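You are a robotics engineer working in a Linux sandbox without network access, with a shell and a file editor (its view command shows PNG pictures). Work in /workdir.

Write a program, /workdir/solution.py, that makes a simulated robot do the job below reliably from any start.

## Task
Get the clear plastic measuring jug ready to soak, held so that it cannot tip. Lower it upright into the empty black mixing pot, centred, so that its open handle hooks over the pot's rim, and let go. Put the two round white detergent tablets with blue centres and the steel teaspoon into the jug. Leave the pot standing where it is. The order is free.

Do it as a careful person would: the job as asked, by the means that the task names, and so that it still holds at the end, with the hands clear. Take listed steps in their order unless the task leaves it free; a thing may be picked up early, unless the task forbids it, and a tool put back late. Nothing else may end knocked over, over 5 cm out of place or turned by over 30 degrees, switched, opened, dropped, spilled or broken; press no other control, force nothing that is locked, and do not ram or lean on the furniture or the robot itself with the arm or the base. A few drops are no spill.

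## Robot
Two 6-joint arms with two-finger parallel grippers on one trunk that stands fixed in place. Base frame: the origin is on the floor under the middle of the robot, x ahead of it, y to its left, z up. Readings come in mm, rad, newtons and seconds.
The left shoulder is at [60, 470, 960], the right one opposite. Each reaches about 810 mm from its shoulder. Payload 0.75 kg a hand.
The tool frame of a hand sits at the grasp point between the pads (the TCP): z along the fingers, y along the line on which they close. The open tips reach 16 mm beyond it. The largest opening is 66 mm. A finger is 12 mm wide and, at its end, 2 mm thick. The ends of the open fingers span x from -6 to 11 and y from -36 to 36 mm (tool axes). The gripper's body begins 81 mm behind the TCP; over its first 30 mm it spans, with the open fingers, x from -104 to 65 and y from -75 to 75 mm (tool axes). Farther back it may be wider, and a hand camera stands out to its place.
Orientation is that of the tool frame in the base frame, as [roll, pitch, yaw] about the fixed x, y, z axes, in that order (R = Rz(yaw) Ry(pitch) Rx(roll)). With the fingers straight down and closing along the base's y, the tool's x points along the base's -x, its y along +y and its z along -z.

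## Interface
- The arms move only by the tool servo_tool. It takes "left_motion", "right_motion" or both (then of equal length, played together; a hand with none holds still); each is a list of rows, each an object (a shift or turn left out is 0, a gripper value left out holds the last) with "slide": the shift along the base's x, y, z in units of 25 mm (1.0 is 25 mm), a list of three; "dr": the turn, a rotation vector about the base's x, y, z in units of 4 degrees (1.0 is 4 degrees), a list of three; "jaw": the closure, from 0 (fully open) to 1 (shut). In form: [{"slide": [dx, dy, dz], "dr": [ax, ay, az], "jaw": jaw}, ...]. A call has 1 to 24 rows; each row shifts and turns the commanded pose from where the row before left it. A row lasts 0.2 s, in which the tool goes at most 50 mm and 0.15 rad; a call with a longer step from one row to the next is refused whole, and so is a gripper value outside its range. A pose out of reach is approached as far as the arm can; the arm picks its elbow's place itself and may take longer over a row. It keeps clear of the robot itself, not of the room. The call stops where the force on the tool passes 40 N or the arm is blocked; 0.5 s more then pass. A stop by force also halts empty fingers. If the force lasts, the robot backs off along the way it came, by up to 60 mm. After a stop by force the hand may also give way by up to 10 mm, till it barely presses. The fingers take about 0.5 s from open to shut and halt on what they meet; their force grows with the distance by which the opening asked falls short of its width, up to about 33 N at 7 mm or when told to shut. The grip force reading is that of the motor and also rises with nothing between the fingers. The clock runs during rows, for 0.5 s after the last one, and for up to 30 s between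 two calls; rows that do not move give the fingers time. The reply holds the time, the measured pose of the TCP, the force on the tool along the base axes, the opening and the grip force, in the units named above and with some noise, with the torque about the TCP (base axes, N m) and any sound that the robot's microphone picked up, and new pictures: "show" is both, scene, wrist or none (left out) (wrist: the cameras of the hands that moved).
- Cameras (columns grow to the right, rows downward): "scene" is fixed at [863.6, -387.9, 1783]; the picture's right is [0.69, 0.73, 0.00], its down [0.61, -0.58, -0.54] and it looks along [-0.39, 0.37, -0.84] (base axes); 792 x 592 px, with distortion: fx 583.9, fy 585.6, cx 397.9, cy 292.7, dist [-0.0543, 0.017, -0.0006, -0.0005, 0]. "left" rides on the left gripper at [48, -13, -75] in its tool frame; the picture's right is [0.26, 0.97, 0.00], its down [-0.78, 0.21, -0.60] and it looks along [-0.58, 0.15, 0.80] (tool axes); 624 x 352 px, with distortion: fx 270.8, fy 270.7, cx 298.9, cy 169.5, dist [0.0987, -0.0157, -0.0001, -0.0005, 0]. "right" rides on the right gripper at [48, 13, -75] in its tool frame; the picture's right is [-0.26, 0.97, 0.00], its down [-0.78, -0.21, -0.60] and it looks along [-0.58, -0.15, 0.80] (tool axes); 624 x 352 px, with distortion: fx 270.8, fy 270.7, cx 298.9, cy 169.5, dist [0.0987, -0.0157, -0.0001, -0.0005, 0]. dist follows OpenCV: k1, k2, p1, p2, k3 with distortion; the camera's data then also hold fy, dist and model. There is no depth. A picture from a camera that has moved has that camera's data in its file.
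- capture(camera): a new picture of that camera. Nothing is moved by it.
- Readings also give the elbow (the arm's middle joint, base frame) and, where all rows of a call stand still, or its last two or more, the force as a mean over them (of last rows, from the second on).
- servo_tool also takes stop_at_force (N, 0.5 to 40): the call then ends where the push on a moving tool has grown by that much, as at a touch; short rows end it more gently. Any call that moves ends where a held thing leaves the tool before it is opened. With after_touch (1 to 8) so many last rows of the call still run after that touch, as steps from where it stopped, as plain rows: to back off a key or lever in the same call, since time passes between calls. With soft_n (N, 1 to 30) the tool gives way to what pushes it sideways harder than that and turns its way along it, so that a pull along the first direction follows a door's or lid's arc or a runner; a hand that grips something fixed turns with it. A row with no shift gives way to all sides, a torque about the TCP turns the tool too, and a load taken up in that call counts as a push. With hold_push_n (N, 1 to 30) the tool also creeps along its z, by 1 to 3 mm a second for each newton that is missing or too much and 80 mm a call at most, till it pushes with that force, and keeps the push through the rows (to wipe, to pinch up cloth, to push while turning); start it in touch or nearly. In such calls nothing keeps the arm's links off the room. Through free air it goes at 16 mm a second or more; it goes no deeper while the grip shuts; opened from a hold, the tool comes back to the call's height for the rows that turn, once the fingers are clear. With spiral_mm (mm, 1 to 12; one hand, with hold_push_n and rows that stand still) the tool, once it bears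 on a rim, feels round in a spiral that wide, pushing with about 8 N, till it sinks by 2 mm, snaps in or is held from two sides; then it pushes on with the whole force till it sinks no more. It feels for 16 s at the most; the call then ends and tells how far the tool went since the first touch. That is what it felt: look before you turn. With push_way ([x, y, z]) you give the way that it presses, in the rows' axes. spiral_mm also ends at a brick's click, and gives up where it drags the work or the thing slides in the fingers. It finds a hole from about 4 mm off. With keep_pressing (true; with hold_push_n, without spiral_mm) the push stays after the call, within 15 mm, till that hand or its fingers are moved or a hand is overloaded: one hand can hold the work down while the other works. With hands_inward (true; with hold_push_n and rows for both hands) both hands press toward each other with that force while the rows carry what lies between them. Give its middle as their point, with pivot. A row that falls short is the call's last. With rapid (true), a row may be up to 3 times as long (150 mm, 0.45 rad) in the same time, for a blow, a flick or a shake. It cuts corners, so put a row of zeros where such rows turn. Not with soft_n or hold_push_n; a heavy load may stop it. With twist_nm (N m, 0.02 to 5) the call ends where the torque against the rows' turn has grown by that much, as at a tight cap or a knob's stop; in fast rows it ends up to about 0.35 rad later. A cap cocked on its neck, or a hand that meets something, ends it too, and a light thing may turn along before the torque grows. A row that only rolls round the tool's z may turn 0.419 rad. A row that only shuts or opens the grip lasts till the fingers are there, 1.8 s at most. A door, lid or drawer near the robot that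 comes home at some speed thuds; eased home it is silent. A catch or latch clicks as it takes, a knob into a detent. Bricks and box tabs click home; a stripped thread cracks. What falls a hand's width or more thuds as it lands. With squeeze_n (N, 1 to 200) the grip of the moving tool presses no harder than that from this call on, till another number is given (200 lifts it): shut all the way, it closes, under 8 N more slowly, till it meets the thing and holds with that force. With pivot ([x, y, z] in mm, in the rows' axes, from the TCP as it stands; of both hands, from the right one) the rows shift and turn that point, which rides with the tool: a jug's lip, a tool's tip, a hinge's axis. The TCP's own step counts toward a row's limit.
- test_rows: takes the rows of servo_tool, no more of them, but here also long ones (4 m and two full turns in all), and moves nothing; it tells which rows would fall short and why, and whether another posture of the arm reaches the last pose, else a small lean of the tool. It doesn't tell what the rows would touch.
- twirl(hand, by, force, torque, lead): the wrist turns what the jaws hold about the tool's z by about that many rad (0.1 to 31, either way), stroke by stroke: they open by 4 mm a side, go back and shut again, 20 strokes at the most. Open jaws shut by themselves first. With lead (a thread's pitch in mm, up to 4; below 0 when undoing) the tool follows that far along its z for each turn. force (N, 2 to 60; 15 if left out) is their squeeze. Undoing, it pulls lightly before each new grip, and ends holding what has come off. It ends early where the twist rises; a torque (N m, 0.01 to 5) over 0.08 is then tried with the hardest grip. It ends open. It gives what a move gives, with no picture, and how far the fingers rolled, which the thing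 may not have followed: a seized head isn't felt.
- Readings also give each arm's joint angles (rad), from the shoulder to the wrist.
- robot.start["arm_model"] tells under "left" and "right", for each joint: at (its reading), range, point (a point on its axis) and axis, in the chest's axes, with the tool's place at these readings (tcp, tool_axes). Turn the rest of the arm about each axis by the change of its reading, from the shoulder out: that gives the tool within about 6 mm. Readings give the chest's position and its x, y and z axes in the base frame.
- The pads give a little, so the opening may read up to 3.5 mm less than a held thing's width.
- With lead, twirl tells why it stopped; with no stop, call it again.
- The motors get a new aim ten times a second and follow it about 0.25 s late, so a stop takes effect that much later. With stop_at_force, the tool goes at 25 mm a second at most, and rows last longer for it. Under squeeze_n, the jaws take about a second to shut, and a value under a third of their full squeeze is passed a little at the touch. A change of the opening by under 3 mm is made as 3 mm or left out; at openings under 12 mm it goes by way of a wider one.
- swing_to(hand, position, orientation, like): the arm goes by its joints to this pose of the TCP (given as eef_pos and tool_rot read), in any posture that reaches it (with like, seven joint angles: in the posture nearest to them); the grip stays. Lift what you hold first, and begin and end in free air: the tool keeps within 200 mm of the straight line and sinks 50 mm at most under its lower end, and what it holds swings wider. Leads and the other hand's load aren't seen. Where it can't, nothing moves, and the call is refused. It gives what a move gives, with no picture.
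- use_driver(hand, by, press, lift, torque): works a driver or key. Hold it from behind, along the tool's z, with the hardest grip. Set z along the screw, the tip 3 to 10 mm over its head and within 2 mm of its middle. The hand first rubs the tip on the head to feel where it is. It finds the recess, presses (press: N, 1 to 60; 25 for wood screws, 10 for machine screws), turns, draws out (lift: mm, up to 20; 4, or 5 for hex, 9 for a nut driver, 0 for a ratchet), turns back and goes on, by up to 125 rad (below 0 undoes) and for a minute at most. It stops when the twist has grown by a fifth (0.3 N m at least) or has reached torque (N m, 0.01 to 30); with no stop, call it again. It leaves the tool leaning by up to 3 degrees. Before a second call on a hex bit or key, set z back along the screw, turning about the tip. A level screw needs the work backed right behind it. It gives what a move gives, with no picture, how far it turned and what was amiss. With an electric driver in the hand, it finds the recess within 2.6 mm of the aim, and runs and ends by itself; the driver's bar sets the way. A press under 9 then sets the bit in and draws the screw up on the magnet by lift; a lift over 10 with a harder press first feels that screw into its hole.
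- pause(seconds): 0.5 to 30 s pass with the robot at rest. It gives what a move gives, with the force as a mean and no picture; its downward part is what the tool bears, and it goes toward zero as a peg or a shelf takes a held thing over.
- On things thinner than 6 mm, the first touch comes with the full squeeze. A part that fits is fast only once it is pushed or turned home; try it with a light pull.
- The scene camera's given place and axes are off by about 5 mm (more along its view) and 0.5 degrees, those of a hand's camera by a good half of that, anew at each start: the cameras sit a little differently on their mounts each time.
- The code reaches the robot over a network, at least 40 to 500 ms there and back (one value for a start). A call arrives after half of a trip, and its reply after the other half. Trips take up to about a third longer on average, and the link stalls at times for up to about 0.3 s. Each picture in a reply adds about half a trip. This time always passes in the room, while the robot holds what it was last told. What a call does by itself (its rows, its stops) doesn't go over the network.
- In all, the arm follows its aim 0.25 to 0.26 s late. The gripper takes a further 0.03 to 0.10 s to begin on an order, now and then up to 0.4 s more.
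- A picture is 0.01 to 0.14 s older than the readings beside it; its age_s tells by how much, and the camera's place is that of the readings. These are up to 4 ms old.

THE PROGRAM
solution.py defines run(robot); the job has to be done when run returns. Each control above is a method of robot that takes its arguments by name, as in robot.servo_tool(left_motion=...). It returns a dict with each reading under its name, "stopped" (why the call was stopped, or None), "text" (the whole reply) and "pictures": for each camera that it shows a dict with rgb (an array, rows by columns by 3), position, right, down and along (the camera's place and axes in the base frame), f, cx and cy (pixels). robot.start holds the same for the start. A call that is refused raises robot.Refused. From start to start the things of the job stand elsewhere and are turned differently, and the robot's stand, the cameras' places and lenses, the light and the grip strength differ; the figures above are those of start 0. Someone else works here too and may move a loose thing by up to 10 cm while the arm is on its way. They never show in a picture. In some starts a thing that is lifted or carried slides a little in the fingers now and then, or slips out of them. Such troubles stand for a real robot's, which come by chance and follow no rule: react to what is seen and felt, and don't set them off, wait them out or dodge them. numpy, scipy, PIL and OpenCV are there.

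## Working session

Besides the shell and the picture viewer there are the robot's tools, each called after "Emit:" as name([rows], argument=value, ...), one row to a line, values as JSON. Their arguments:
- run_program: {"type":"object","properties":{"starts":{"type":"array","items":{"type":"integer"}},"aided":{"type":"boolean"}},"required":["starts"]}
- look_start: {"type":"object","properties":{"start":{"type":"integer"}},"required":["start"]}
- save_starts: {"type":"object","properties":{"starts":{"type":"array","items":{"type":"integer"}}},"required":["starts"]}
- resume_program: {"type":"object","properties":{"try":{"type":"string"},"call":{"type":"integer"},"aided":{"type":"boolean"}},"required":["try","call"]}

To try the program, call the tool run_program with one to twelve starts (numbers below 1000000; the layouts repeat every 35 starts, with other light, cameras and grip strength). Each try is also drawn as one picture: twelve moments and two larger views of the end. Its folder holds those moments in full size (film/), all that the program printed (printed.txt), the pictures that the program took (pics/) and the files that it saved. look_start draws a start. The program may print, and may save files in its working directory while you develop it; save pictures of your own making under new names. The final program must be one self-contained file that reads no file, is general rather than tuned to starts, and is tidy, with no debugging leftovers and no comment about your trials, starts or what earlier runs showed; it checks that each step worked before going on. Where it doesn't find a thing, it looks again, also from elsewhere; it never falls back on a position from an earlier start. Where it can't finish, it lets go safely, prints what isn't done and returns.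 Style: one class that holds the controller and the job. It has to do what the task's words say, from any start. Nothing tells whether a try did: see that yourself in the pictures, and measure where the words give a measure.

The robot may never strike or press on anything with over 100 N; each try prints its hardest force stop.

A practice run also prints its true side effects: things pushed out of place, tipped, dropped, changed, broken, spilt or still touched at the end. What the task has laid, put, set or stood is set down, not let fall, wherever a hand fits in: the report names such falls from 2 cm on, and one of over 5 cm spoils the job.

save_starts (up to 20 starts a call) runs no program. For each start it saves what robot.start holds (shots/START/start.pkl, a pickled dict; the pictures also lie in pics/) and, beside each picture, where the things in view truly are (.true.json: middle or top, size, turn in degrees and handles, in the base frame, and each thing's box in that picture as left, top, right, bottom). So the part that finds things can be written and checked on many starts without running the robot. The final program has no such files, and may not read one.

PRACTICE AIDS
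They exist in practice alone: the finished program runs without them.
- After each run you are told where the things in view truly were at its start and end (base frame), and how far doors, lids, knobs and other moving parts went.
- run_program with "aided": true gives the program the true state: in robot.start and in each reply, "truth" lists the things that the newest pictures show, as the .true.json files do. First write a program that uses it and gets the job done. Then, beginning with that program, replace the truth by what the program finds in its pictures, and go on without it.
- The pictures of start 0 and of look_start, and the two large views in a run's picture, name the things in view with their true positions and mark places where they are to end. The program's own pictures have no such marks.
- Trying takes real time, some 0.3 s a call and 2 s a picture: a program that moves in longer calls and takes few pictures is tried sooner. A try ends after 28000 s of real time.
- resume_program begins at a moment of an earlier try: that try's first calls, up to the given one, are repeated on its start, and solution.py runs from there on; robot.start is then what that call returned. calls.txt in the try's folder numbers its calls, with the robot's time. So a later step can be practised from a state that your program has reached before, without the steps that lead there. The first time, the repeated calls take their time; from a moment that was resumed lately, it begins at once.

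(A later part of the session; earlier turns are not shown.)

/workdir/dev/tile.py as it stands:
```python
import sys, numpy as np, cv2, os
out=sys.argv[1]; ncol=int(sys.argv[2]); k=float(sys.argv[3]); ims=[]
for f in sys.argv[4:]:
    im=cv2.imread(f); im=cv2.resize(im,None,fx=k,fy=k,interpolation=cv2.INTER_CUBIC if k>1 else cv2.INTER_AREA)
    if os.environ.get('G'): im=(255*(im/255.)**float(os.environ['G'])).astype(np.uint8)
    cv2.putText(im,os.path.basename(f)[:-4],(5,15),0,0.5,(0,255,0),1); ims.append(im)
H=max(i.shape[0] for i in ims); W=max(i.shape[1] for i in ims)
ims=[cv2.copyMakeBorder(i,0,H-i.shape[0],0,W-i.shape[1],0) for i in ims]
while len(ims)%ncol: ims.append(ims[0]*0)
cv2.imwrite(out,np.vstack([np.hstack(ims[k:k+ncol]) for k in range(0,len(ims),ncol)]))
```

```bash
cd /workdir; cat src/c_vision.py; cat dev/debug.py; cat dev/lg.sh
```

```text
# ---------------------------------------------------------------- pictures

DIRECTIONS = 12
CLEAR = {'jug': 0.53, 'pot': 0.53, 'tablet': 0.6, 'spoon': 0.6}    # least quality of a true fit


def make_view(picture):
    """A picture with its camera; `free` marks the pixels that may be used."""
    u, _, vt = np.linalg.svd(np.array([picture[k] for k in ('right', 'down', 'along')], float).T)
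    rgb = np.asarray(picture['rgb'])
    light = np.log(rgb.astype(np.float32) + 40)
    free = np.zeros(rgb.shape[:2], np.uint8)
    free[4:-4, 4:-4] = 1
    return SimpleNamespace(
        eye=np.array(picture['position'], float), axes=u @ vt, free=free, bright=rgb.max(2) > 90,
        focal=np.array([picture['f'], picture.get('fy', picture['f'])], float),
        centre=np.array([picture['cx'], picture['cy']], float),
        radial=np.array(picture.get('dist', np.zeros(5)), float)[[0, 1, 4]],
        tones=np.dstack([light @ np.float32([0.3, 0.5, 0.2]), light[..., 2] - light[..., 0]]))


def find_edges(view):
    """Adds maps of how much each pixel is a step or a line, one map for each direction."""
    y, x = np.mgrid[-8:9, -8:9]
    energy = []
    for a in np.arange(DIRECTIONS) * np.pi / DIRECTIONS:
        along, across = x * np.cos(a) + y * np.sin(a), y * np.cos(a) - x * np.sin(a)
        bell = np.exp(-0.5 * (along / 2.8) ** 2 - 0.5 * (across / 1.1) ** 2)
        step, line = bell * across, bell * (across ** 2 - np.average(across ** 2, weights=bell))
        energy.append(sum(cv2.filter2D(view.tones, -1, np.float32(k / np.linalg.norm(k))) ** 2
                          for k in (step, line)))
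    energy = np.array(energy)
    lit = (view.free > 0) & view.bright
    plain = lit if lit.sum() > 2000 else view.free > 0
    grain = np.percentile(energy[:, plain][:, ::7], 30, axis=(0, 1))
    energy = energy @ np.float32(1 / (grain + 1e-6))
    view.edges = energy / (cv2.dilate(energy.max(0), np.ones((5, 5), np.uint8)) + 40) * view.free
    usual = cv2.blur(view.edges.mean(0), (11, 11))
    view.contrast = np.array([cv2.GaussianBlur(e, (0, 0), 1) - usual for e in view.edges]) * view.free
    return view


def project(view, points):
    x, y, depth = np.moveaxis((points - view.eye) @ view.axes, -1, 0)
    depth = np.maximum(depth, 1.0)
    r = np.minimum((x * x + y * y) / (depth * depth), 2.5)
    k1, k2, k3 = view.radial
    scale = (1 + r * (k1 + r * (k2 + r * k3))) / depth
    return np.stack([x * scale, y * scale], -1) * view.focal + view.centre


def pixels(view, uv):
    """Row and column of the nearest pixels."""
    rows, columns = view.free.shape
    return (np.clip(uv[..., 1] + 0.5, 0, rows - 1).astype(int),
            np.clip(uv[..., 0] + 0.5, 0, columns - 1).astype(int))


def hide(view, corners):
    """Leaves out the part of the picture that a convex body covers."""
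    share = np.linspace(0, 1, 8)[:, None, None, None]
    points = (corners[:, None] * share + corners * (1 - share)).reshape(-1, 3)
    points = points[(points - view.eye) @ view.axes[:, 2] > 8]
    if len(points):
        hull = cv2.convexHull(np.int32(np.clip(project(view, points), -9000, 9000)))
        cv2.fillConvexPoly(view.free, hull, 0)
        cv2.polylines(view.free, [hull], True, 0, 11)


def trace(view, outline, T):
    """The outline as the view sees it at T: points, normals in the picture, maps and weights."""
    middle, way, wide, thick, facing, weight = np.split(outline, [3, 6, 9, 12, 15], axis=1)
    eye = apply(inverse(T), view.eye)
    points = middle
    for _ in range(3):
        side = np.cross(way, unit(points - eye))
        a, b = dot(wide, side), dot(thick, side)
        points = middle + (wide * a + thick * b) / (np.hypot(a, b) + 1e-9)
    faces_us = dot(facing, unit(eye - points)) >= 0.1 * dot(facing, facing)
    crosswise = norm(np.cross(way, unit(eye - middle))) > np.where(norm(wide) > 20, 0.5, 0.3)
    run = unit(project(view, apply(T, points + way)) - project(view, apply(T, points)))
    layer = np.rint(heading(run) * DIRECTIONS / np.pi).astype(int) % DIRECTIONS
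    return apply(T, points), run[:, ::-1] * [-1, 1], layer, (weight * faces_us)[:, 0] * crosswise


def support(view, outline, T, nudges):
    """How well the picture's edges bear out the outline, for many poses near T."""
    points, _, layer, weight = trace(view, outline, T)
    moved = apply(nudged(shift(place(T)), nudges), points[weight > 0] - place(T))
    contrast = view.contrast[(layer[weight > 0], *pixels(view, project(view, moved)))]
    return contrast @ weight[weight > 0] / (weight.sum() + 1e-9)


def fit(views, outline, prior, spread, start):
    """Pulls an outline onto the edges. Gives its pose and the share of it that lies on edges."""
    T = start
    for reach in (2.5, 2, 2, 1.4, 1.4, 1, 1, 1, 1):
        stiffness = np.diag((spread + 1e-6) ** -2.0)
        pull = stiffness @ difference(prior, T)
        borne = seen = whole = 0.0
        for view in views:
            points, normal, layer, weight = trace(view, outline, T)
            uv = project(view, points)
            whole += weight.sum()
            weight = weight * view.free[pixels(view, uv)]
            seen += weight.sum()
            steps = np.linspace(-3, 3, 13 + 2 * int(4 * reach)) * reach
            u, v = np.float32(uv[:, None] + steps[:, None] * normal[:, None]).transpose(2, 0, 1)
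            rows, columns = view.free.shape
            strength = cv2.remap(view.edges.reshape(-1, columns), u,
                                 np.clip(v, 0, rows - 1) + np.float32(layer[:, None] * rows),
                                 cv2.INTER_LINEAR) ** 2 * np.exp(-0.5 * (steps / reach) ** 2)
            total = strength.sum(1) * (steps[1] - steps[0])
            weight = weight * total / (total + 0.25)
            borne += weight.sum()
            gap = strength @ steps / (strength.sum(1) + 1e-9)
            slope = np.hstack([10 * dot(project(view, points + 0.1 * e) - uv, normal)
                               for e in (X, Y, Z)])
            slope = np.c_[slope, np.cross(points - place(T), slope)]
            weighted = slope.T * weight / (2 * reach) ** 2
            stiffness, pull = stiffness + weighted @ slope, pull + 1.5 * weighted @ gap
        T = nudged(T, np.linalg.solve(stiffness, pull))
    return T, borne / max(seen, 0.35 * whole, 1e-9)


def track(views, outline, prior, spread):
    """The best fit near the prior pose; spread holds six standard deviations."""
    spread = np.array(spread, float)
    middle = shift(outline[:, :3].mean(0))
    outline = np.c_[outline[:, :3] - place(middle), outline[:, 3:]]
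    prior = prior @ middle
    draw = np.random.default_rng(0).normal
    nudges = draw(size=(5000, 6)) * spread
    for narrowing in (0.35, 0.15, 0.07, 0.03):
        merit = np.mean([support(view, outline, prior, nudges) for view in views], 0)
        merit -= 0.002 * norm(nudges / (spread + 1e-9)) ** 2
        best = nudges[np.argsort(-merit)[:40]]
        nudges = np.r_[best, np.repeat(best, 40, 0) + draw(size=(1600, 6)) * spread * narrowing]
    T, quality = max((fit(views, outline, prior, spread, nudged(prior, d))
                      for d in best[[0, 8, 30]]), key=lambda result: result[1])
    return T @ inverse(middle), quality


def peaks(score, count, apart):
    """Indices of the highest local maxima of a map."""
    top = np.argwhere(score == cv2.dilate(score, np.ones((apart, apart), np.uint8)))
    return top[np.argsort(-score[tuple(top.T)])[:count]]


def tall_spots(view, outline):
    """Likely poses on the bench for a tall round thing."""
    step, tile = 4, 20
    xs, ys = (np.arange(low, high, step * tile) + step * tile / 2 for low, high in WORKSPACE)
    offsets = (np.arange(tile) - tile / 2) * step
    nudges = np.c_[grid(offsets, offsets), np.zeros((tile * tile, 4))]
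    score = np.block([[support(view, outline, shift([x, y, BENCH]), nudges).reshape(tile, tile)
                       for y in ys] for x in xs])
    return [shift([*(np.min(WORKSPACE, 1) + step * index), BENCH]) for index in peaks(score, 4, 9)]


def flat_spots(view, name):
    """Likely poses for a tablet or the spoon, from small patches that stand out from the wood."""
    step = 2
    points = np.dstack(np.meshgrid(*(np.arange(low, high, step) for low, high in WORKSPACE),
                                   BENCH + (15 if name == 'tablet' else 7), indexing='ij'))
    where = pixels(view, project(view, points))
    free = view.free[where] > 0
    light, blue = np.moveaxis(cv2.GaussianBlur(view.tones, (0, 0), 0.7)[where], -1, 0)
    disc = cv2.getStructuringElement(cv2.MORPH_ELLIPSE, (29, 29))
    paler = cv2.morphologyEx(np.where(free, blue, blue.max()), cv2.MORPH_TOPHAT, disc) * free
    if name == 'tablet':
        return [shift([*points[i, j, :2], BENCH]) for i, j in peaks(cv2.GaussianBlur(paler, (0, 0), 5), 14, 11)]
    darker = cv2.morphologyEx(np.where(free, light, light.min()), cv2.MORPH_BLACKHAT, disc) * free
    wood = blue - paler < np.percentile(blue[free], 10) + 0.13 if free.any() else free
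    odd = np.clip(darker / 0.3 + paler / 0.15 - 0.2, 0, 1)
    bowl, handle = cv2.GaussianBlur(odd, (0, 0), 4), cv2.dilate(odd, np.ones((3, 3), np.uint8)) * wood
    spots = np.argwhere(bowl[::2, ::2] > 0.5) * 2
    turns = turn(Z, np.arange(0, 360, 4) * DEG)

    def mean(image, xs, ys):
        offsets = np.rint(apply(turns, grid(xs, ys, [0]))[..., :2] / step).astype(int) + 80
        padded = np.pad(image, 80)
        return sum(padded[spots[:, :1] + o[:, 0], spots[:, 1:] + o[:, 1]]
                   for o in offsets.swapaxes(0, 1)) / offsets.shape[1]

    along = np.arange(-110, -30, 12)
    merit = (np.minimum(mean(handle, along, [0]), mean(odd, [-12, 0, 12], [-7, 0, 7]))
             - mean(odd, along, [-14, 14]) - 0.3 * mean(odd, [-128, 33], [0]))
    score, yaw = np.zeros_like(odd), np.zeros(odd.shape, int)
    score[tuple(spots.T)], yaw[tuple(spots.T)] = merit.max(1), merit.argmax(1)
    return [shift([*points[i, j, :2], BENCH]) @ turns[yaw[i, j]] @ shift(-47 * X)
            for i, j in peaks(score, 4, 15) if score[i, j] > 0.25]


def looks_like(view, name, T):
    """Whether the colours at T suit the thing: white for a tablet, shiny grey for the spoon."""
    def tones(points):
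        where = pixels(view, project(view, apply(T, points)))
        return view.tones[where][view.free[where] > 0]

    c = circle(16)
    if name == 'tablet':
        inner, outer = tones(np.r_[12 * c, 15 * c] + 15 * Z), tones(34 * c)
    elif name == 'spoon':
        inner = tones(np.r_[c * [8, 5, 0], c * [16, 10, 0]] + [47, 0, 8])
        outer = tones(c * [90, 30, 0])
    else:
        return True
    if min(len(inner), len(outer)) < 3:
        return False
    paler = np.median(inner[:, 1]) - np.percentile(outer[:, 1], 25)
    if name == 'tablet':
        return paler > 0.12 and np.median(inner[:, 0]) > np.median(outer[:, 0]) + 0.05
    return 0.03 < paler < 0.28 and np.ptp(inner[:, 0]) > 0.35


def found(name, outline, T, quality):
    return SimpleNamespace(name=name, outline=outline, pose=T, quality=quality)


def clearest_first(things):
    return sorted((thing for thing in things if thing.quality > CLEAR[thing.name]),
                  key=lambda thing: -thing.quality)


def search(view, name):
    """The things of this name that are seen standing on the bench."""
    outline = OUTLINES[name]
    if name in ('jug', 'pot'):
        spots = tall_spots(view, ROUND_JUG if name == 'jug' else outline)
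    else:
        spots = flat_spots(view, name)
    yaws = {'jug': np.arange(0, 360, 6), 'spoon': np.arange(-6, 7, 2)}.get(name, np.zeros(1)) * DEG
    nudges = np.c_[grid(*[np.arange(-8, 9, 2)] * 2), np.zeros((81, 4))]
    spread = np.array([6, 6, 4, 0.01, 0.01, 0.03 * (name in HANDLED)])
    things = []
    for spot, outline in itertools.product(spots, [outline] + [PLAIN_TABLET] * (name == 'tablet')):
        poses = spot @ turn(Z, yaws)
        merit = np.array([support(view, outline, T, nudges) for T in poses])
        i, j = np.unravel_index(merit.argmax(), merit.shape)
        start = nudged(poses[i], nudges[j])
        T, quality = fit([view], outline, start, spread, start)
        if looks_like(view, name, T):
            things.append(found(name, outline, levelled(T), quality - 0.1 * (outline is PLAIN_TABLET)))
    return clearest_first(things)


def search_pot(view, pot):
    """The jug, if it is seen in the pot, however deep and straight."""
    rims = [project(view, apply(pot, radius * circle(40) + POT_HEIGHT * Z)) for radius in (71, 78)]
    free = cv2.polylines(view.free.copy(), np.int32(np.rint(rims)), True, 0, 3)
    view = SimpleNamespace(**{**vars(view), 'free': free, 'contrast': view.contrast * free})
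    nudges = np.c_[grid(*[np.arange(-9, 10, 3)] * 3), np.zeros((343, 3))]
    things = []
    for height, askew in ((27, 0.03), (30, 0.1), (55, 0.12), (85, 0.12)):
        outline = jug_outside(height)
        poses = pot @ turn(Z, np.arange(0, 360, 6) * DEG) @ shift([4, 0, height])
        likeliest = max(poses, key=lambda T: support(view, outline, T, nudges).max())
        T, quality = track([view], outline, likeliest, [5, 5, 8, askew, askew, 0.06])
        base = place(inverse(pot) @ T)
        if norm(base[:2]) < 22 and base[2] > 14:
            things.append(found('jug', outline, T, quality - askew / 2))
    return clearest_first(things)


# ======== DEV ONLY
import time as _time, os as _os, pickle as _pickle, traceback as _tb
np.set_printoptions(precision=1, suppress=True, linewidth=200)
_S = SimpleNamespace(n=0, job=None, depth=0, calls=0, pics=0, last=None)
_LOG = open('log.txt', 'w')
def _p(T):
    r = Rotation.from_matrix(T[:3, :3]).as_euler('xyz', degrees=True)
    return f'[{T[0,3]:.1f} {T[1,3]:.1f} {T[2,3]:.1f} | {r[0]:.1f} {r[1]:.1f} {r[2]:.1f}]'
def _log(*a):
    t = _S.job.reading['t'] if _S.job and 't' in _S.job.reading else 0
    print(f'{t:6.1f} c{_S.calls:<3d}' + '  ' * _S.depth, *a, flush=True, file=_LOG)
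_make_view = make_view
def make_view(picture):
    v = _make_view(picture); v.rgb = np.asarray(picture['rgb']); v.no = _S.calls; v.drawn = None
    return v
def _draw(v, outline, T, col):
    k = 2
    if v.drawn is None:
        im = (255 * (v.rgb[..., ::-1] / 255.) ** 0.7).astype(np.uint8); im[v.free == 0] //= 2
        v.drawn = cv2.resize(im, None, fx=k, fy=k, interpolation=cv2.INTER_CUBIC)
    P, _, _, w = trace(v, outline, T)
    for a, b in project(v, P[w > 0]):
        if abs(a) < 4000 and abs(b) < 4000:
            cv2.circle(v.drawn, (int((a + .5) * k * 16 - 8), int((b + .5) * k * 16 - 8)), 22, col, -1, cv2.LINE_AA, 4)
    cv2.imwrite(f'd{v.no:03d}.jpg', v.drawn)
_track = track
def track(views, outline, prior, spread, *a, **k):
    T, q = _track(views, outline, prior, spread, *a, **k)
    name = next((n for n, o in OUTLINES.items() if o is outline), f'o{len(outline)}')
    d = difference(T, prior)
    _log(f'track {name} d{views[0].no:03d} q={q:.2f} {_p(T)} moved {d[:3]} {d[3:]/DEG}')
    for v in views:
        _draw(v, outline, prior, (0, 0, 255)); _draw(v, outline, T, (0, 255, 0))
    _S.n += 1
    _pickle.dump(([{k: getattr(v, k) for k in ('eye', 'axes', 'free', 'rgb', 'focal', 'centre', 'radial')} for v in views], name, outline, prior, spread, T, q), open(f't{views[0].no:03d}_{_S.n}_{name}.pkl', 'wb')) if _KEEP else None
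    return T, q
_KEEP = True
class _Spy:
    def __init__(s, robot): s.r = robot; s.start = robot.start; s.Refused = robot.Refused
    def __getattr__(s, n):
        f = getattr(s.r, n)
        def g(*a, **k):
            _S.calls += 1
            r = f(*a, **k)
            if r.get('stopped'): _log('STOPPED', r['stopped'])
            odd = [l for l in r.get('text', '').split('\n') if l.strip() and not l.startswith(('t:', 'left_', 'right_', 'chest', 'truth', 'left joints allow', 'right joints allow', 'stops so far', 'stopped in'))]
            if odd and n != 'capture': _log('TEXT', str(odd)[:300])
            if 'truth' in r: _S.last = r['truth']
            return r
        return g
def _truth():
    if _S.last is None: return
    ts = _S.last['things'] if isinstance(_S.last, dict) else _S.last
    _log('   TRUTH', '; '.join(f"{t['name'].split()[-1]} {np.array(t['centre'])} yaw {t.get('yaw')} {({k: v for k, v in t.items() if 'tilt' in k or 'tip' in k})}" for t in ts if 'centre' in t and any(n in t['name'] for n in OUTLINES)))
    _S.last = None
def _wrap(name, after=None):
    f = getattr(SoakJob, name)
    def g(self, *a, **k):
        _S.job = self
        _log('>', name, *[getattr(x, 'side', None) or getattr(x, 'name', None) or (_p(x) if getattr(x, 'shape', 0) == (4, 4) else x if isinstance(x, (int, float, str, dict)) else '') for x in a])
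        _S.depth += 1; t0 = _time.process_time()
        try:
            r = f(self, *a, **k)
            if after: after(self, r, *a)
            return r
        finally:
            _S.depth -= 1
    setattr(SoakJob, name, g)
def _arrived(self, r, arm, goal, *a):
    d = difference(self.tool(arm), goal)
    _log(f'at {d[:3]} {d[3:]/DEG} lag {arm.lag*1000} F {np.array(self.reading[arm.side+"_force"])} w {self.opening(arm)}')
_AFTER = dict(glide=_arrived, travel=_arrived, feel_down=_arrived,
    set_fingers=lambda s, r, arm, *a: _log('width', s.opening(arm), 'grip', s.reading[arm.side + '_grasp_force']),
    survey=lambda s, r, *a: [_log(t.name, _p(t.pose)) for t in s.things] + [_log('seat', s.seat is not None and _p(s.seat))],
    look=lambda s, r, *a: _truth(),
    jug_from_pot=lambda s, r, *a: _log('=> jug in pot', _p(r)))
for _n in ('glide travel feel_down set_fingers survey look go_and_look size_up close_in grip let_go rise put_back make_safe plan_carry '
           'post_watcher jug_from_pot lower_jug seat_jug plan_loading pick_up put_in_jug look_into_jug look_at_load').split():
    if hasattr(SoakJob, _n): _wrap(_n, _AFTER.get(_n))
_print = print
def print(*a, **k):
    _print(*a, **k)
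    if 'file' not in k: _log('PRINT', *a)
def run(robot):
    SoakJob(_Spy(robot)).run()
    _log('end; cpu', _time.process_time())
#!/bin/sh
# lg.sh run from to : compact log
awk -v a=$2 -v b=$3 '{c=substr($2,2)+0} c>=a && c<=b' /workdir/runs/$1/log.txt | grep -v "TEXT ..stop\|> look$\|> look left\|> look right\|> look \|> plan_\|> set_fingers" | sed 's/TRUTH \(.*\); tablet.*tablet.*/TRUTH \1/; s/  */ /g; s/lag \[[^]]*\]//' | cut -c1-${4:-170}
```

```bash
cd /workdir; grep -n "PRINT\|STOPPED\|heard" runs/018_start11/log.txt | cut -c1-200; ls runs/018_start11 | head -30 | tr '\n' ' '; echo; cat runs/018_start11/printed.txt | tail
```

```text
177: 104.6 c65  PRINT Trouble: the tablet is not where it was
253: 148.5 c89        TEXT ['heard: thud']
302: 190.9 c109     STOPPED stopped in row 11 (right hand): the held thing left the tool; the commanded pose is now the measured one
303: 190.9 c109     TEXT ['heard: thud']
304: 194.4 c109 PRINT Trouble: stopped in row 11 (right hand): the held thing left the tool; the commanded pose is now the measured one
350: 216.5 c121 PRINT Trouble: the spoon is not where it was
535: 357.0 c202 PRINT Not done: 1 tablet(s) not put into the jug
calls.txt d000.jpg d006.jpg d008.jpg d011.jpg d020.jpg d021.jpg d024.jpg d025.jpg d027.jpg d028.jpg d030.jpg d031.jpg d033.jpg d034.jpg d037.jpg d038.jpg d055.jpg d058.jpg d061.jpg d063.jpg d065.jpg d068.jpg d071.jpg d074.jpg d076.jpg d079.jpg d084.jpg d086.jpg d093.jpg 
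Trouble: the tablet is not where it was
Trouble: stopped in row 11 (right hand): the held thing left the tool; the commanded pose is now the measured one
Trouble: the spoon is not where it was
Not done: 1 tablet(s) not put into the jug
```

```bash
cd /workdir; awk '{c=substr($2,2)+0} c>=90 && c<=135' runs/018_start11/log.txt | grep -v "> look$\|> look left\|> look right\|> look \|> plan_\|> set_fingers" | sed 's/  */ /g; s/lag \[[^]]*\]//' | cut -c1-230; ls runs/018_start11/film runs/018_start11/*.png
```

```text
 151.7 c90 > look_into_jug right
 151.7 c90 > go_and_look right 200 [428.6 -126.7 1070.0 | -179.9 18.1 -136.6] 
 153.8 c91 width 65.8 grip 0.0
 153.8 c91 > travel right [409.2 -144.8 1130.5 | 162.6 -27.3 137.3]
 157.8 c92 at [-0.3 1. -1.5] [-1.4 -0.3 -0.6]  F [-4.7 -2.1 -9.2] w 65.8
 157.8 c93 TRUTH jug [ 403. -126. 953.] yaw -176.0 {'tilt': 2}; pot [ 422. -126. 927.] yaw 133.0 {'tilt': 0}; tablet [ 643. -163. 868.] yaw 45.0 {'tilt': 0}; tablet [ 429. -130. 892.] yaw 96.0 {'tilt': 178}; teaspoon [ 698. -238. 
 157.8 c93 track o146 d093 q=0.78 [433.1 -125.1 857.8 | 1.5 -4.1 -0.1] moved [-0.9 4.8 4.1] [ 0.8 -0.7 -0. ]
 157.8 c93 > pick_up right tablet [-7.4 -8.8 17.6 | 180.0 -33.0 50.0]
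 157.8 c93 > size_up right tablet [-7.4 -8.8 17.6 | 180.0 -33.0 50.0]
 157.8 c93 > go_and_look right 220 [639.6 -172.4 875.4 | 180.0 -33.0 50.0] 
 160.2 c94 width 65.8 grip 0.0
 160.2 c94 > travel right [636.1 -193.6 993.4 | 180.0 -40.0 42.6]
 164.3 c95 at [-1.6 -0.7 -1.9] [-1.1 0.8 -0.5]  F [3.5 1.8 5.8] w 65.8
 164.3 c96 TRUTH jug [ 403. -126. 953.] yaw -176.0 {'tilt': 2}; pot [ 422. -126. 927.] yaw 133.0 {'tilt': 0}; tablet [ 643. -163. 868.] yaw 45.0 {'tilt': 0}; tablet [ 429. -130. 892.] yaw 96.0 {'tilt': 178}; teaspoon [ 698. -238. 
 164.3 c96 track tablet d096 q=0.84 [644.4 -165.9 861.9 | 0.2 -0.4 -0.0] moved [-2.6 -2.4 4.2] [ 0.2 -0.4 0. ]
 164.3 c96 > close_in right tablet [-7.4 -8.8 17.6 | 180.0 -33.0 50.0] 60 26
 164.3 c96 > travel right [615.6 -200.0 929.6 | 179.8 -33.4 50.1]
 167.8 c97 at [ 0.5 -0.8 -0.1] [-0. -0.1 -0. ]  F [3. 1.5 5.6] w 65.8
 167.8 c98 TRUTH jug [ 403. -126. 953.] yaw -176.0 {'tilt': 2}; pot [ 422. -126. 927.] yaw 133.0 {'tilt': 0}; tablet [ 643. -163. 868.] yaw 45.0 {'tilt': 0}; tablet [ 429. -130. 892.] yaw 96.0 {'tilt': 178}; teaspoon [ 698. -238. 
 167.8 c98 track tablet d098 q=0.84 [642.2 -163.5 861.1 | -0.3 -0.5 0.0] moved [-2.2 2.4 -0.8] [-0.5 -0.2 0. ]
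 167.8 c98 > glide right [625.3 -182.9 900.5 | 179.3 -33.1 50.4] 12 2.5
 170.7 c100 at [-1.5 1.3 -0.6] [0.2 0.2 0.4]  F [-21.3 -8.4 -1. ] w 65.8
 170.7 c101 TRUTH jug [ 403. -126. 953.] yaw -176.0 {'tilt': 2}; pot [ 422. -126. 927.] yaw 133.0 {'tilt': 0}; tablet [ 643. -163. 868.] yaw 45.0 {'tilt': 0}; tablet [ 429. -130. 892.] yaw 96.0 {'tilt': 178}; teaspoon [ 698. -238.
 170.7 c101 track tablet d101 q=0.83 [641.9 -162.4 861.4 | -0.4 -0.6 0.0] moved [-0.3 1.1 0.3] [-0.1 -0. 0. ]
 172.2 c102 width 65.8 grip 0.1
 172.2 c102 > glide right [634.4 -171.1 879.0 | 179.2 -33.1 50.4] 6 2.5
 174.2 c103 at [ 0.2 -1.9 0.6] [-0.5 -0.1 -0. ]  F [-20.1 -8.9 1.3] w 65.8
 174.2 c103 > grip right tablet [-7.4 -8.8 17.6 | 180.0 -33.0 50.0]
 176.6 c104 width 37.7 grip 15.3
 176.6 c104 > rise right 35
 178.2 c105 > put_in_jug right
 178.2 c105 > look_at_load right
 178.2 c106 TRUTH jug [ 403. -126. 953.] yaw -176.0 {'tilt': 2}; pot [ 422. -126. 927.] yaw 133.0 {'tilt': 0}; tablet [ 645. -164. 892.] yaw 47.0 {'tilt': 1}; tablet [ 429. -130. 892.] yaw 96.0 {'tilt': 178}; teaspoon [ 698. -238.
 178.2 c106 track tablet d106 q=0.83 [643.7 -163.3 885.7 | -2.6 1.1 -0.4] moved [ 1.3 -0. -1. ] [-1.8 0.8 0. ]
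 178.2 c106 > travel right [427.0 -122.2 1088.8 | 180.0 18.0 -136.5]
 190.9 c109 STOPPED stopped in row 11 (right hand): the held thing left the tool; the commanded pose is now the measured one
 190.9 c109 TEXT ['heard: thud']
 194.4 c109 PRINT Trouble: stopped in row 11 (right hand): the held thing left the tool; the commanded pose is now the measured one
 194.4 c109 > make_safe
 194.4 c109 > let_go right
 195.6 c110 width 17.9 grip 0.1
 195.6 c110 > rise right 70
 197.8 c111 > travel right [299.9 -470.1 1160.0 | 180.0 0.0 180.0]
 201.0 c112 at [-3.9 -1.9 7. ] [-0.2 -1.4 -0.1]  F [11.6 1.4 9. ] w 17.9
 201.0 c112 > survey {}
 201.0 c113 TRUTH jug [ 403. -126. 953.] yaw -176.0 {'tilt': 1}; pot [ 422. -126. 927.] yaw 133.0 {'tilt': 0}; tablet [ 434. -103. 893.] yaw 38.0 {'tilt': 179}; teaspoon [ 698. -238. 867.] yaw 71.0 {'tilt': 0}
 201.0 c113 track o86 d113 q=0.55 [422.7 -128.2 882.4 | -0.2 0.1 -177.8] moved [ 2.8 1.6 -4.6] [ 0.2 -0.1 2.2]
 201.0 c113 track o88 d113 q=0.56 [422.9 -126.8 882.1 | -0.8 0.4 -175.6] moved [ 2.9 3.4 -7.9] [ 0.8 -0.3 -1.6]
 201.0 c113 track o92 d113 q=0.44 [420.7 -101.9 893.6 | 7.6 -6.5 69.0] moved [ -4.9 24.2 -21.4] [8.9 4.5 3.4]
 201.0 c113 track o98 d113 q=0.30 [406.6 -114.7 956.7 | 7.8 0.6 48.0] moved [-20. 12. 11.6] [ 4.8 6.2 -0.1]
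 201.0 c113 pot [423.9 -129.8 860.0 | 0.0 0.0 0.0]
 201.0 c113 jug [422.7 -128.2 882.4 | -0.2 0.1 -177.8]
 201.0 c113 spoon [699.9 -241.1 859.8 | 0.0 0.0 71.7]
 201.0 c113 seat [-1.2 1.6 22.4 | -0.2 0.1 -177.8]
 201.0 c113 > look_into_jug right
 201.0 c113 > go_and_look right 200 [296.0 -472.0 1167.0 | -179.8 1.4 179.9] 
 205.9 c114 width 65.8 grip 0.2
 205.9 c114 > travel right [410.2 -141.7 1137.5 | 162.6 -27.3 137.5]
 209.2 c115 at [-0.5 1.7 -4.1] [-2.2 0.6 -0.7]  F [-15.5 -11.1 -10.5] w 65.8
 209.2 c116 TRUTH jug [ 403. -126. 953.] yaw -176.0 {'tilt': 1}; pot [ 422. -126. 927.] yaw 133.0 {'tilt': 0}; tablet [ 434. -103. 893.] yaw 38.0 {'tilt': 179}; tablet [ 422. -146. 892.] yaw 100.0 {'tilt': 179}; teaspoon [ 698. -2
 209.2 c116 track o146 d116 q=0.79 [433.5 -124.5 858.7 | 1.6 -4.2 -0.1] moved [ 9.6 5.3 -1.4] [ 1.5 -4.2 0. ]
 209.2 c116 > pick_up right spoon [-13.9 1.8 15.1 | 158.4 -33.1 12.2]
 209.2 c116 > size_up right spoon [-13.9 1.8 15.1 | 158.4 -33.1 12.2]
 209.2 c116 > go_and_look right 220 [693.4 -252.1 873.1 | 158.4 -33.1 83.9] 
 210.8 c117 width 65.8 grip 0.2
 210.8 c117 > travel right [658.8 -257.1 987.0 | 151.0 -40.1 91.1]
 214.1 c118 at [-5. -5.2 -6.1] [-0.9 1.5 -1.4]  F [3.3 1.3 5.6] w 65.8
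 214.1 c119 TRUTH jug [ 403. -126. 953.] yaw -176.0 {'tilt': 1}; pot [ 422. -126. 927.] yaw 133.0 {'tilt': 0}; tablet [ 434. -103. 893.] yaw 38.0 {'tilt': 179}; teaspoon [ 698. -238. 867.] yaw 71.0 {'tilt': 0}
 214.1 c119 track spoon d119 q=0.75 [699.0 -237.0 857.3 | -0.4 0.2 73.1] moved [-0.4 2.5 -0.7] [-0.3 -0.3 1.4]
 214.1 c119 > close_in right spoon [-13.9 1.8 15.1 | 158.4 -33.1 12.2] 60 26
 214.1 c119 > travel right [668.4 -278.0 919.2 | 158.0 -32.8 85.5]
 216.5 c120 at [-3.3 -1.6 -4.1] [-0.6 1. 0. ]  F [-24.3 -3.3 -1. ] w 65.8
 216.5 c121 TRUTH jug [ 403. -126. 953.] yaw -176.0 {'tilt': 1}; pot [ 422. -126. 927.] yaw 133.0 {'tilt': 0}; tablet [ 434. -103. 893.] yaw 38.0 {'tilt': 179}; teaspoon [ 698. -238. 867.] yaw 71.0 {'tilt': 0}
 216.5 c121 track spoon d121 q=0.79 [696.6 -235.9 855.2 | -0.3 0.1 72.2] moved [-2.4 1.1 -2.1] [ 0.1 -0. -0.9]
 216.5 c121 PRINT Trouble: the spoon is not where it was
 216.5 c121 > make_safe
 216.5 c121 > rise right 70
 219.2 c122 > travel right [299.9 -470.1 1160.0 | 180.0 0.0 180.0]
 223.6 c123 at [-0.7 8.9 6. ] [ 2.9 -2.9 3.8]  F [10.3 0.9 6.4] w 65.8
 223.6 c123 > survey {}
 223.6 c124 TRUTH jug [ 403. -126. 953.] yaw -176.0 {'tilt': 1}; pot [ 422. -126. 927.] yaw 133.0 {'tilt': 0}; tablet [ 434. -103. 893.] yaw 38.0 {'tilt': 179}; teaspoon [ 698. -238. 867.] yaw 71.0 {'tilt': 0}
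 223.6 c124 track o86 d124 q=0.55 [422.8 -128.5 882.4 | -0.0 0.2 -177.7] moved [ 2.9 1.2 -4.6] [ 0. -0.2 2.3]
 223.6 c124 track o88 d124 q=0.57 [422.8 -127.4 882.1 | -0.5 0.3 -175.8] moved [ 2.9 2.7 -7.8] [ 0.5 -0.3 -1.8]
 223.6 c124 track o92 d124 q=0.44 [420.9 -103.2 893.6 | 7.7 -6.1 68.1] moved [ -4.6 22.8 -21.4] [8.6 4.8 2.5]
 223.6 c124 track o98 d124 q=0.30 [416.9 -123.0 953.9 | 2.7 0.2 48.5] moved [-9.7 3.7 8.9] [1.6 2.1 0.5]
 223.6 c124 pot [423.9 -129.7 860.0 | 0.0 0.0 0.0]
 223.6 c124 jug [422.8 -128.5 882.4 | -0.0 0.2 -177.7]
 223.6 c124 spoon [699.8 -241.4 859.8 | 0.0 0.0 71.7]
 223.6 c124 seat [-1.1 1.2 22.4 | -0.0 0.2 -177.7]
 223.6 c124 > look_into_jug right
 223.6 c124 > go_and_look right 200 [299.2 -461.2 1166.0 | 177.2 3.0 -176.3] 
 227.7 c125 width 65.8 grip 0.1
 227.7 c125 > travel right [410.2 -141.5 1137.6 | 162.6 -27.3 137.5]
 230.7 c126 at [ 0.8 2.6 -4.5] [-0.9 0.4 0.1]  F [-15.9 -10. -10.4] w 65.8
 230.7 c127 TRUTH jug [ 403. -126. 953.] yaw -176.0 {'tilt': 1}; pot [ 422. -126. 927.] yaw 133.0 {'tilt': 0}; tablet [ 434. -103. 893.] yaw 38.0 {'tilt': 179}; tablet [ 422. -146. 892.] yaw 100.0 {'tilt': 179}; teaspoon [ 698. -2
 230.7 c127 track o146 d127 q=0.79 [433.2 -125.0 858.6 | 1.4 -4.1 -0.0] moved [ 9.3 4.6 -1.4] [ 1.3 -4.1 0. ]
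 230.7 c127 > pick_up right spoon [-9.3 2.9 18.4 | -157.0 37.7 -165.5]
 230.7 c127 > size_up right spoon [-9.3 2.9 18.4 | -157.0 37.7 -165.5]
 230.7 c127 > go_and_look right 220 [693.8 -247.9 876.4 | -157.0 37.7 -93.8] 
 232.3 c128 width 65.8 grip 0.1
 232.3 c128 > travel right [660.8 -296.7 972.7 | -151.6 -15.4 -58.6]
 239.9 c130 at [-5.8 -1.8 -7.7] [1.4 2. 1.6]  F [2.6 0.8 6.3] w 65.8
 239.9 c131 TRUTH jug [ 403. -126. 953.] yaw -176.0 {'tilt': 1}; pot [ 422. -126. 927.] yaw 133.0 {'tilt': 0}; tablet [ 434. -103. 893.] yaw 38.0 {'tilt': 179}; teaspoon [ 698. -238. 867.] yaw 71.0 {'tilt': 0}
 239.9 c131 track spoon d131 q=0.74 [696.8 -236.9 855.1 | -0.2 -0.0 72.3] moved [-2.7 3. -2.9] [-0. -0.2 0.6]
 239.9 c131 > close_in right spoon [-9.3 2.9 18.4 | -157.0 37.7 -165.5] 60 26
 239.9 c131 > travel right [665.7 -277.3 917.1 | -156.7 37.7 -93.0]
 243.7 c132 at [-2.3 -3. -5.3] [ 0.2 0.4 -0.7]  F [3.6 1. 5.6] w 65.8
 243.7 c133 TRUTH jug [ 403. -126. 953.] yaw -176.0 {'tilt': 1}; pot [ 422. -126. 927.] yaw 133.0 {'tilt': 0}; tablet [ 434. -103. 893.] yaw 38.0 {'tilt': 179}; teaspoon [ 698. -238. 867.] yaw 71.0 {'tilt': 0}
 243.7 c133 track spoon d133 q=0.74 [696.7 -233.0 855.7 | -0.9 0.3 73.1] moved [-0.2 4. 0.6] [-0.5 -0.5 0.8]
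 243.7 c133 > glide right [679.9 -254.9 893.0 | -156.0 37.2 -91.8] 12 2.5
 246.7 c135 at [-1.3 -0.8 -1.2] [-0. 0.1 -0.1]  F [-22.2 -4.7 1.3] w 65.8
runs/018_start11/film.png

runs/018_start11/film:
00_0s.png
01_23s.png
02_43s.png
03_56s.png
04_78s.png
05_99s.png
06_127s.png
07_160s.png
08_201s.png
09_250s.png
10_299s.png
11_357s.png
```

```bash
cd /workdir; sed -n 105,113p runs/018_start11/calls.txt | cut -c1-400; ls runs/018_start11/pics | head -50 | tr '\n' ' '; python3 - <<'E'
import pickle,numpy as np
E
```

```text
105 178.2 s servo_tool
106 178.3 s capture
107 185.5 s servo_tool
108 190.9 s servo_tool
109 194.4 s servo_tool
110 195.6 s servo_tool
111 197.8 s servo_tool
112 201.0 s servo_tool
113 201.0 s capture
000_left.json 000_left.png 000_right.json 000_right.png 000_scene.json 000_scene.png 002_scene.json 002_scene.png 007_right.json 007_right.png 009_right.json 009_right.png 013_right.json 013_right.png 025_scene.json 025_scene.png 026_left.json 026_left.png 030_scene.json 030_scene.png 031_left.json 031_left.png 033_scene.json 033_scene.png 034_left.json 034_left.png 036_scene.json 036_scene.png 037_left.json 037_left.png 039_scene.json 039_scene.png 040_left.json 040_left.png 043_scene.json 043_scene.png 044_left.json 044_left.png 065_scene.json 065_scene.png 069_right.json 069_right.png 073_right.json 073_right.png 075_right.json 075_right.png 078_right.json 078_right.png 082_scene.json 082_scene.png 
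```

```bash
cd /workdir; python3 dev/tile.py /tmp/a.jpg 2 0.7 runs/018_start11/d121.jpg runs/018_start11/d106.jpg runs/018_start11/d116.jpg runs/018_start11/d119.jpg; grep -n "PRINT" runs/018_start33/log.txt runs/018_start19/log.txt | cut -c1-200
```

```text
runs/018_start33/log.txt:287: 184.2 c109 PRINT Trouble: the spoon is not where it was
runs/018_start33/log.txt:330: 214.4 c121 PRINT Trouble: the spoon is not where it was
runs/018_start33/log.txt:436: 290.9 c169 PRINT Done: the jug stands in the pot, with both tablets and the teaspoon in it.
runs/018_start19/log.txt:500: 330.6 c196 PRINT Done: the jug stands in the pot, with both tablets and the teaspoon in it.
```

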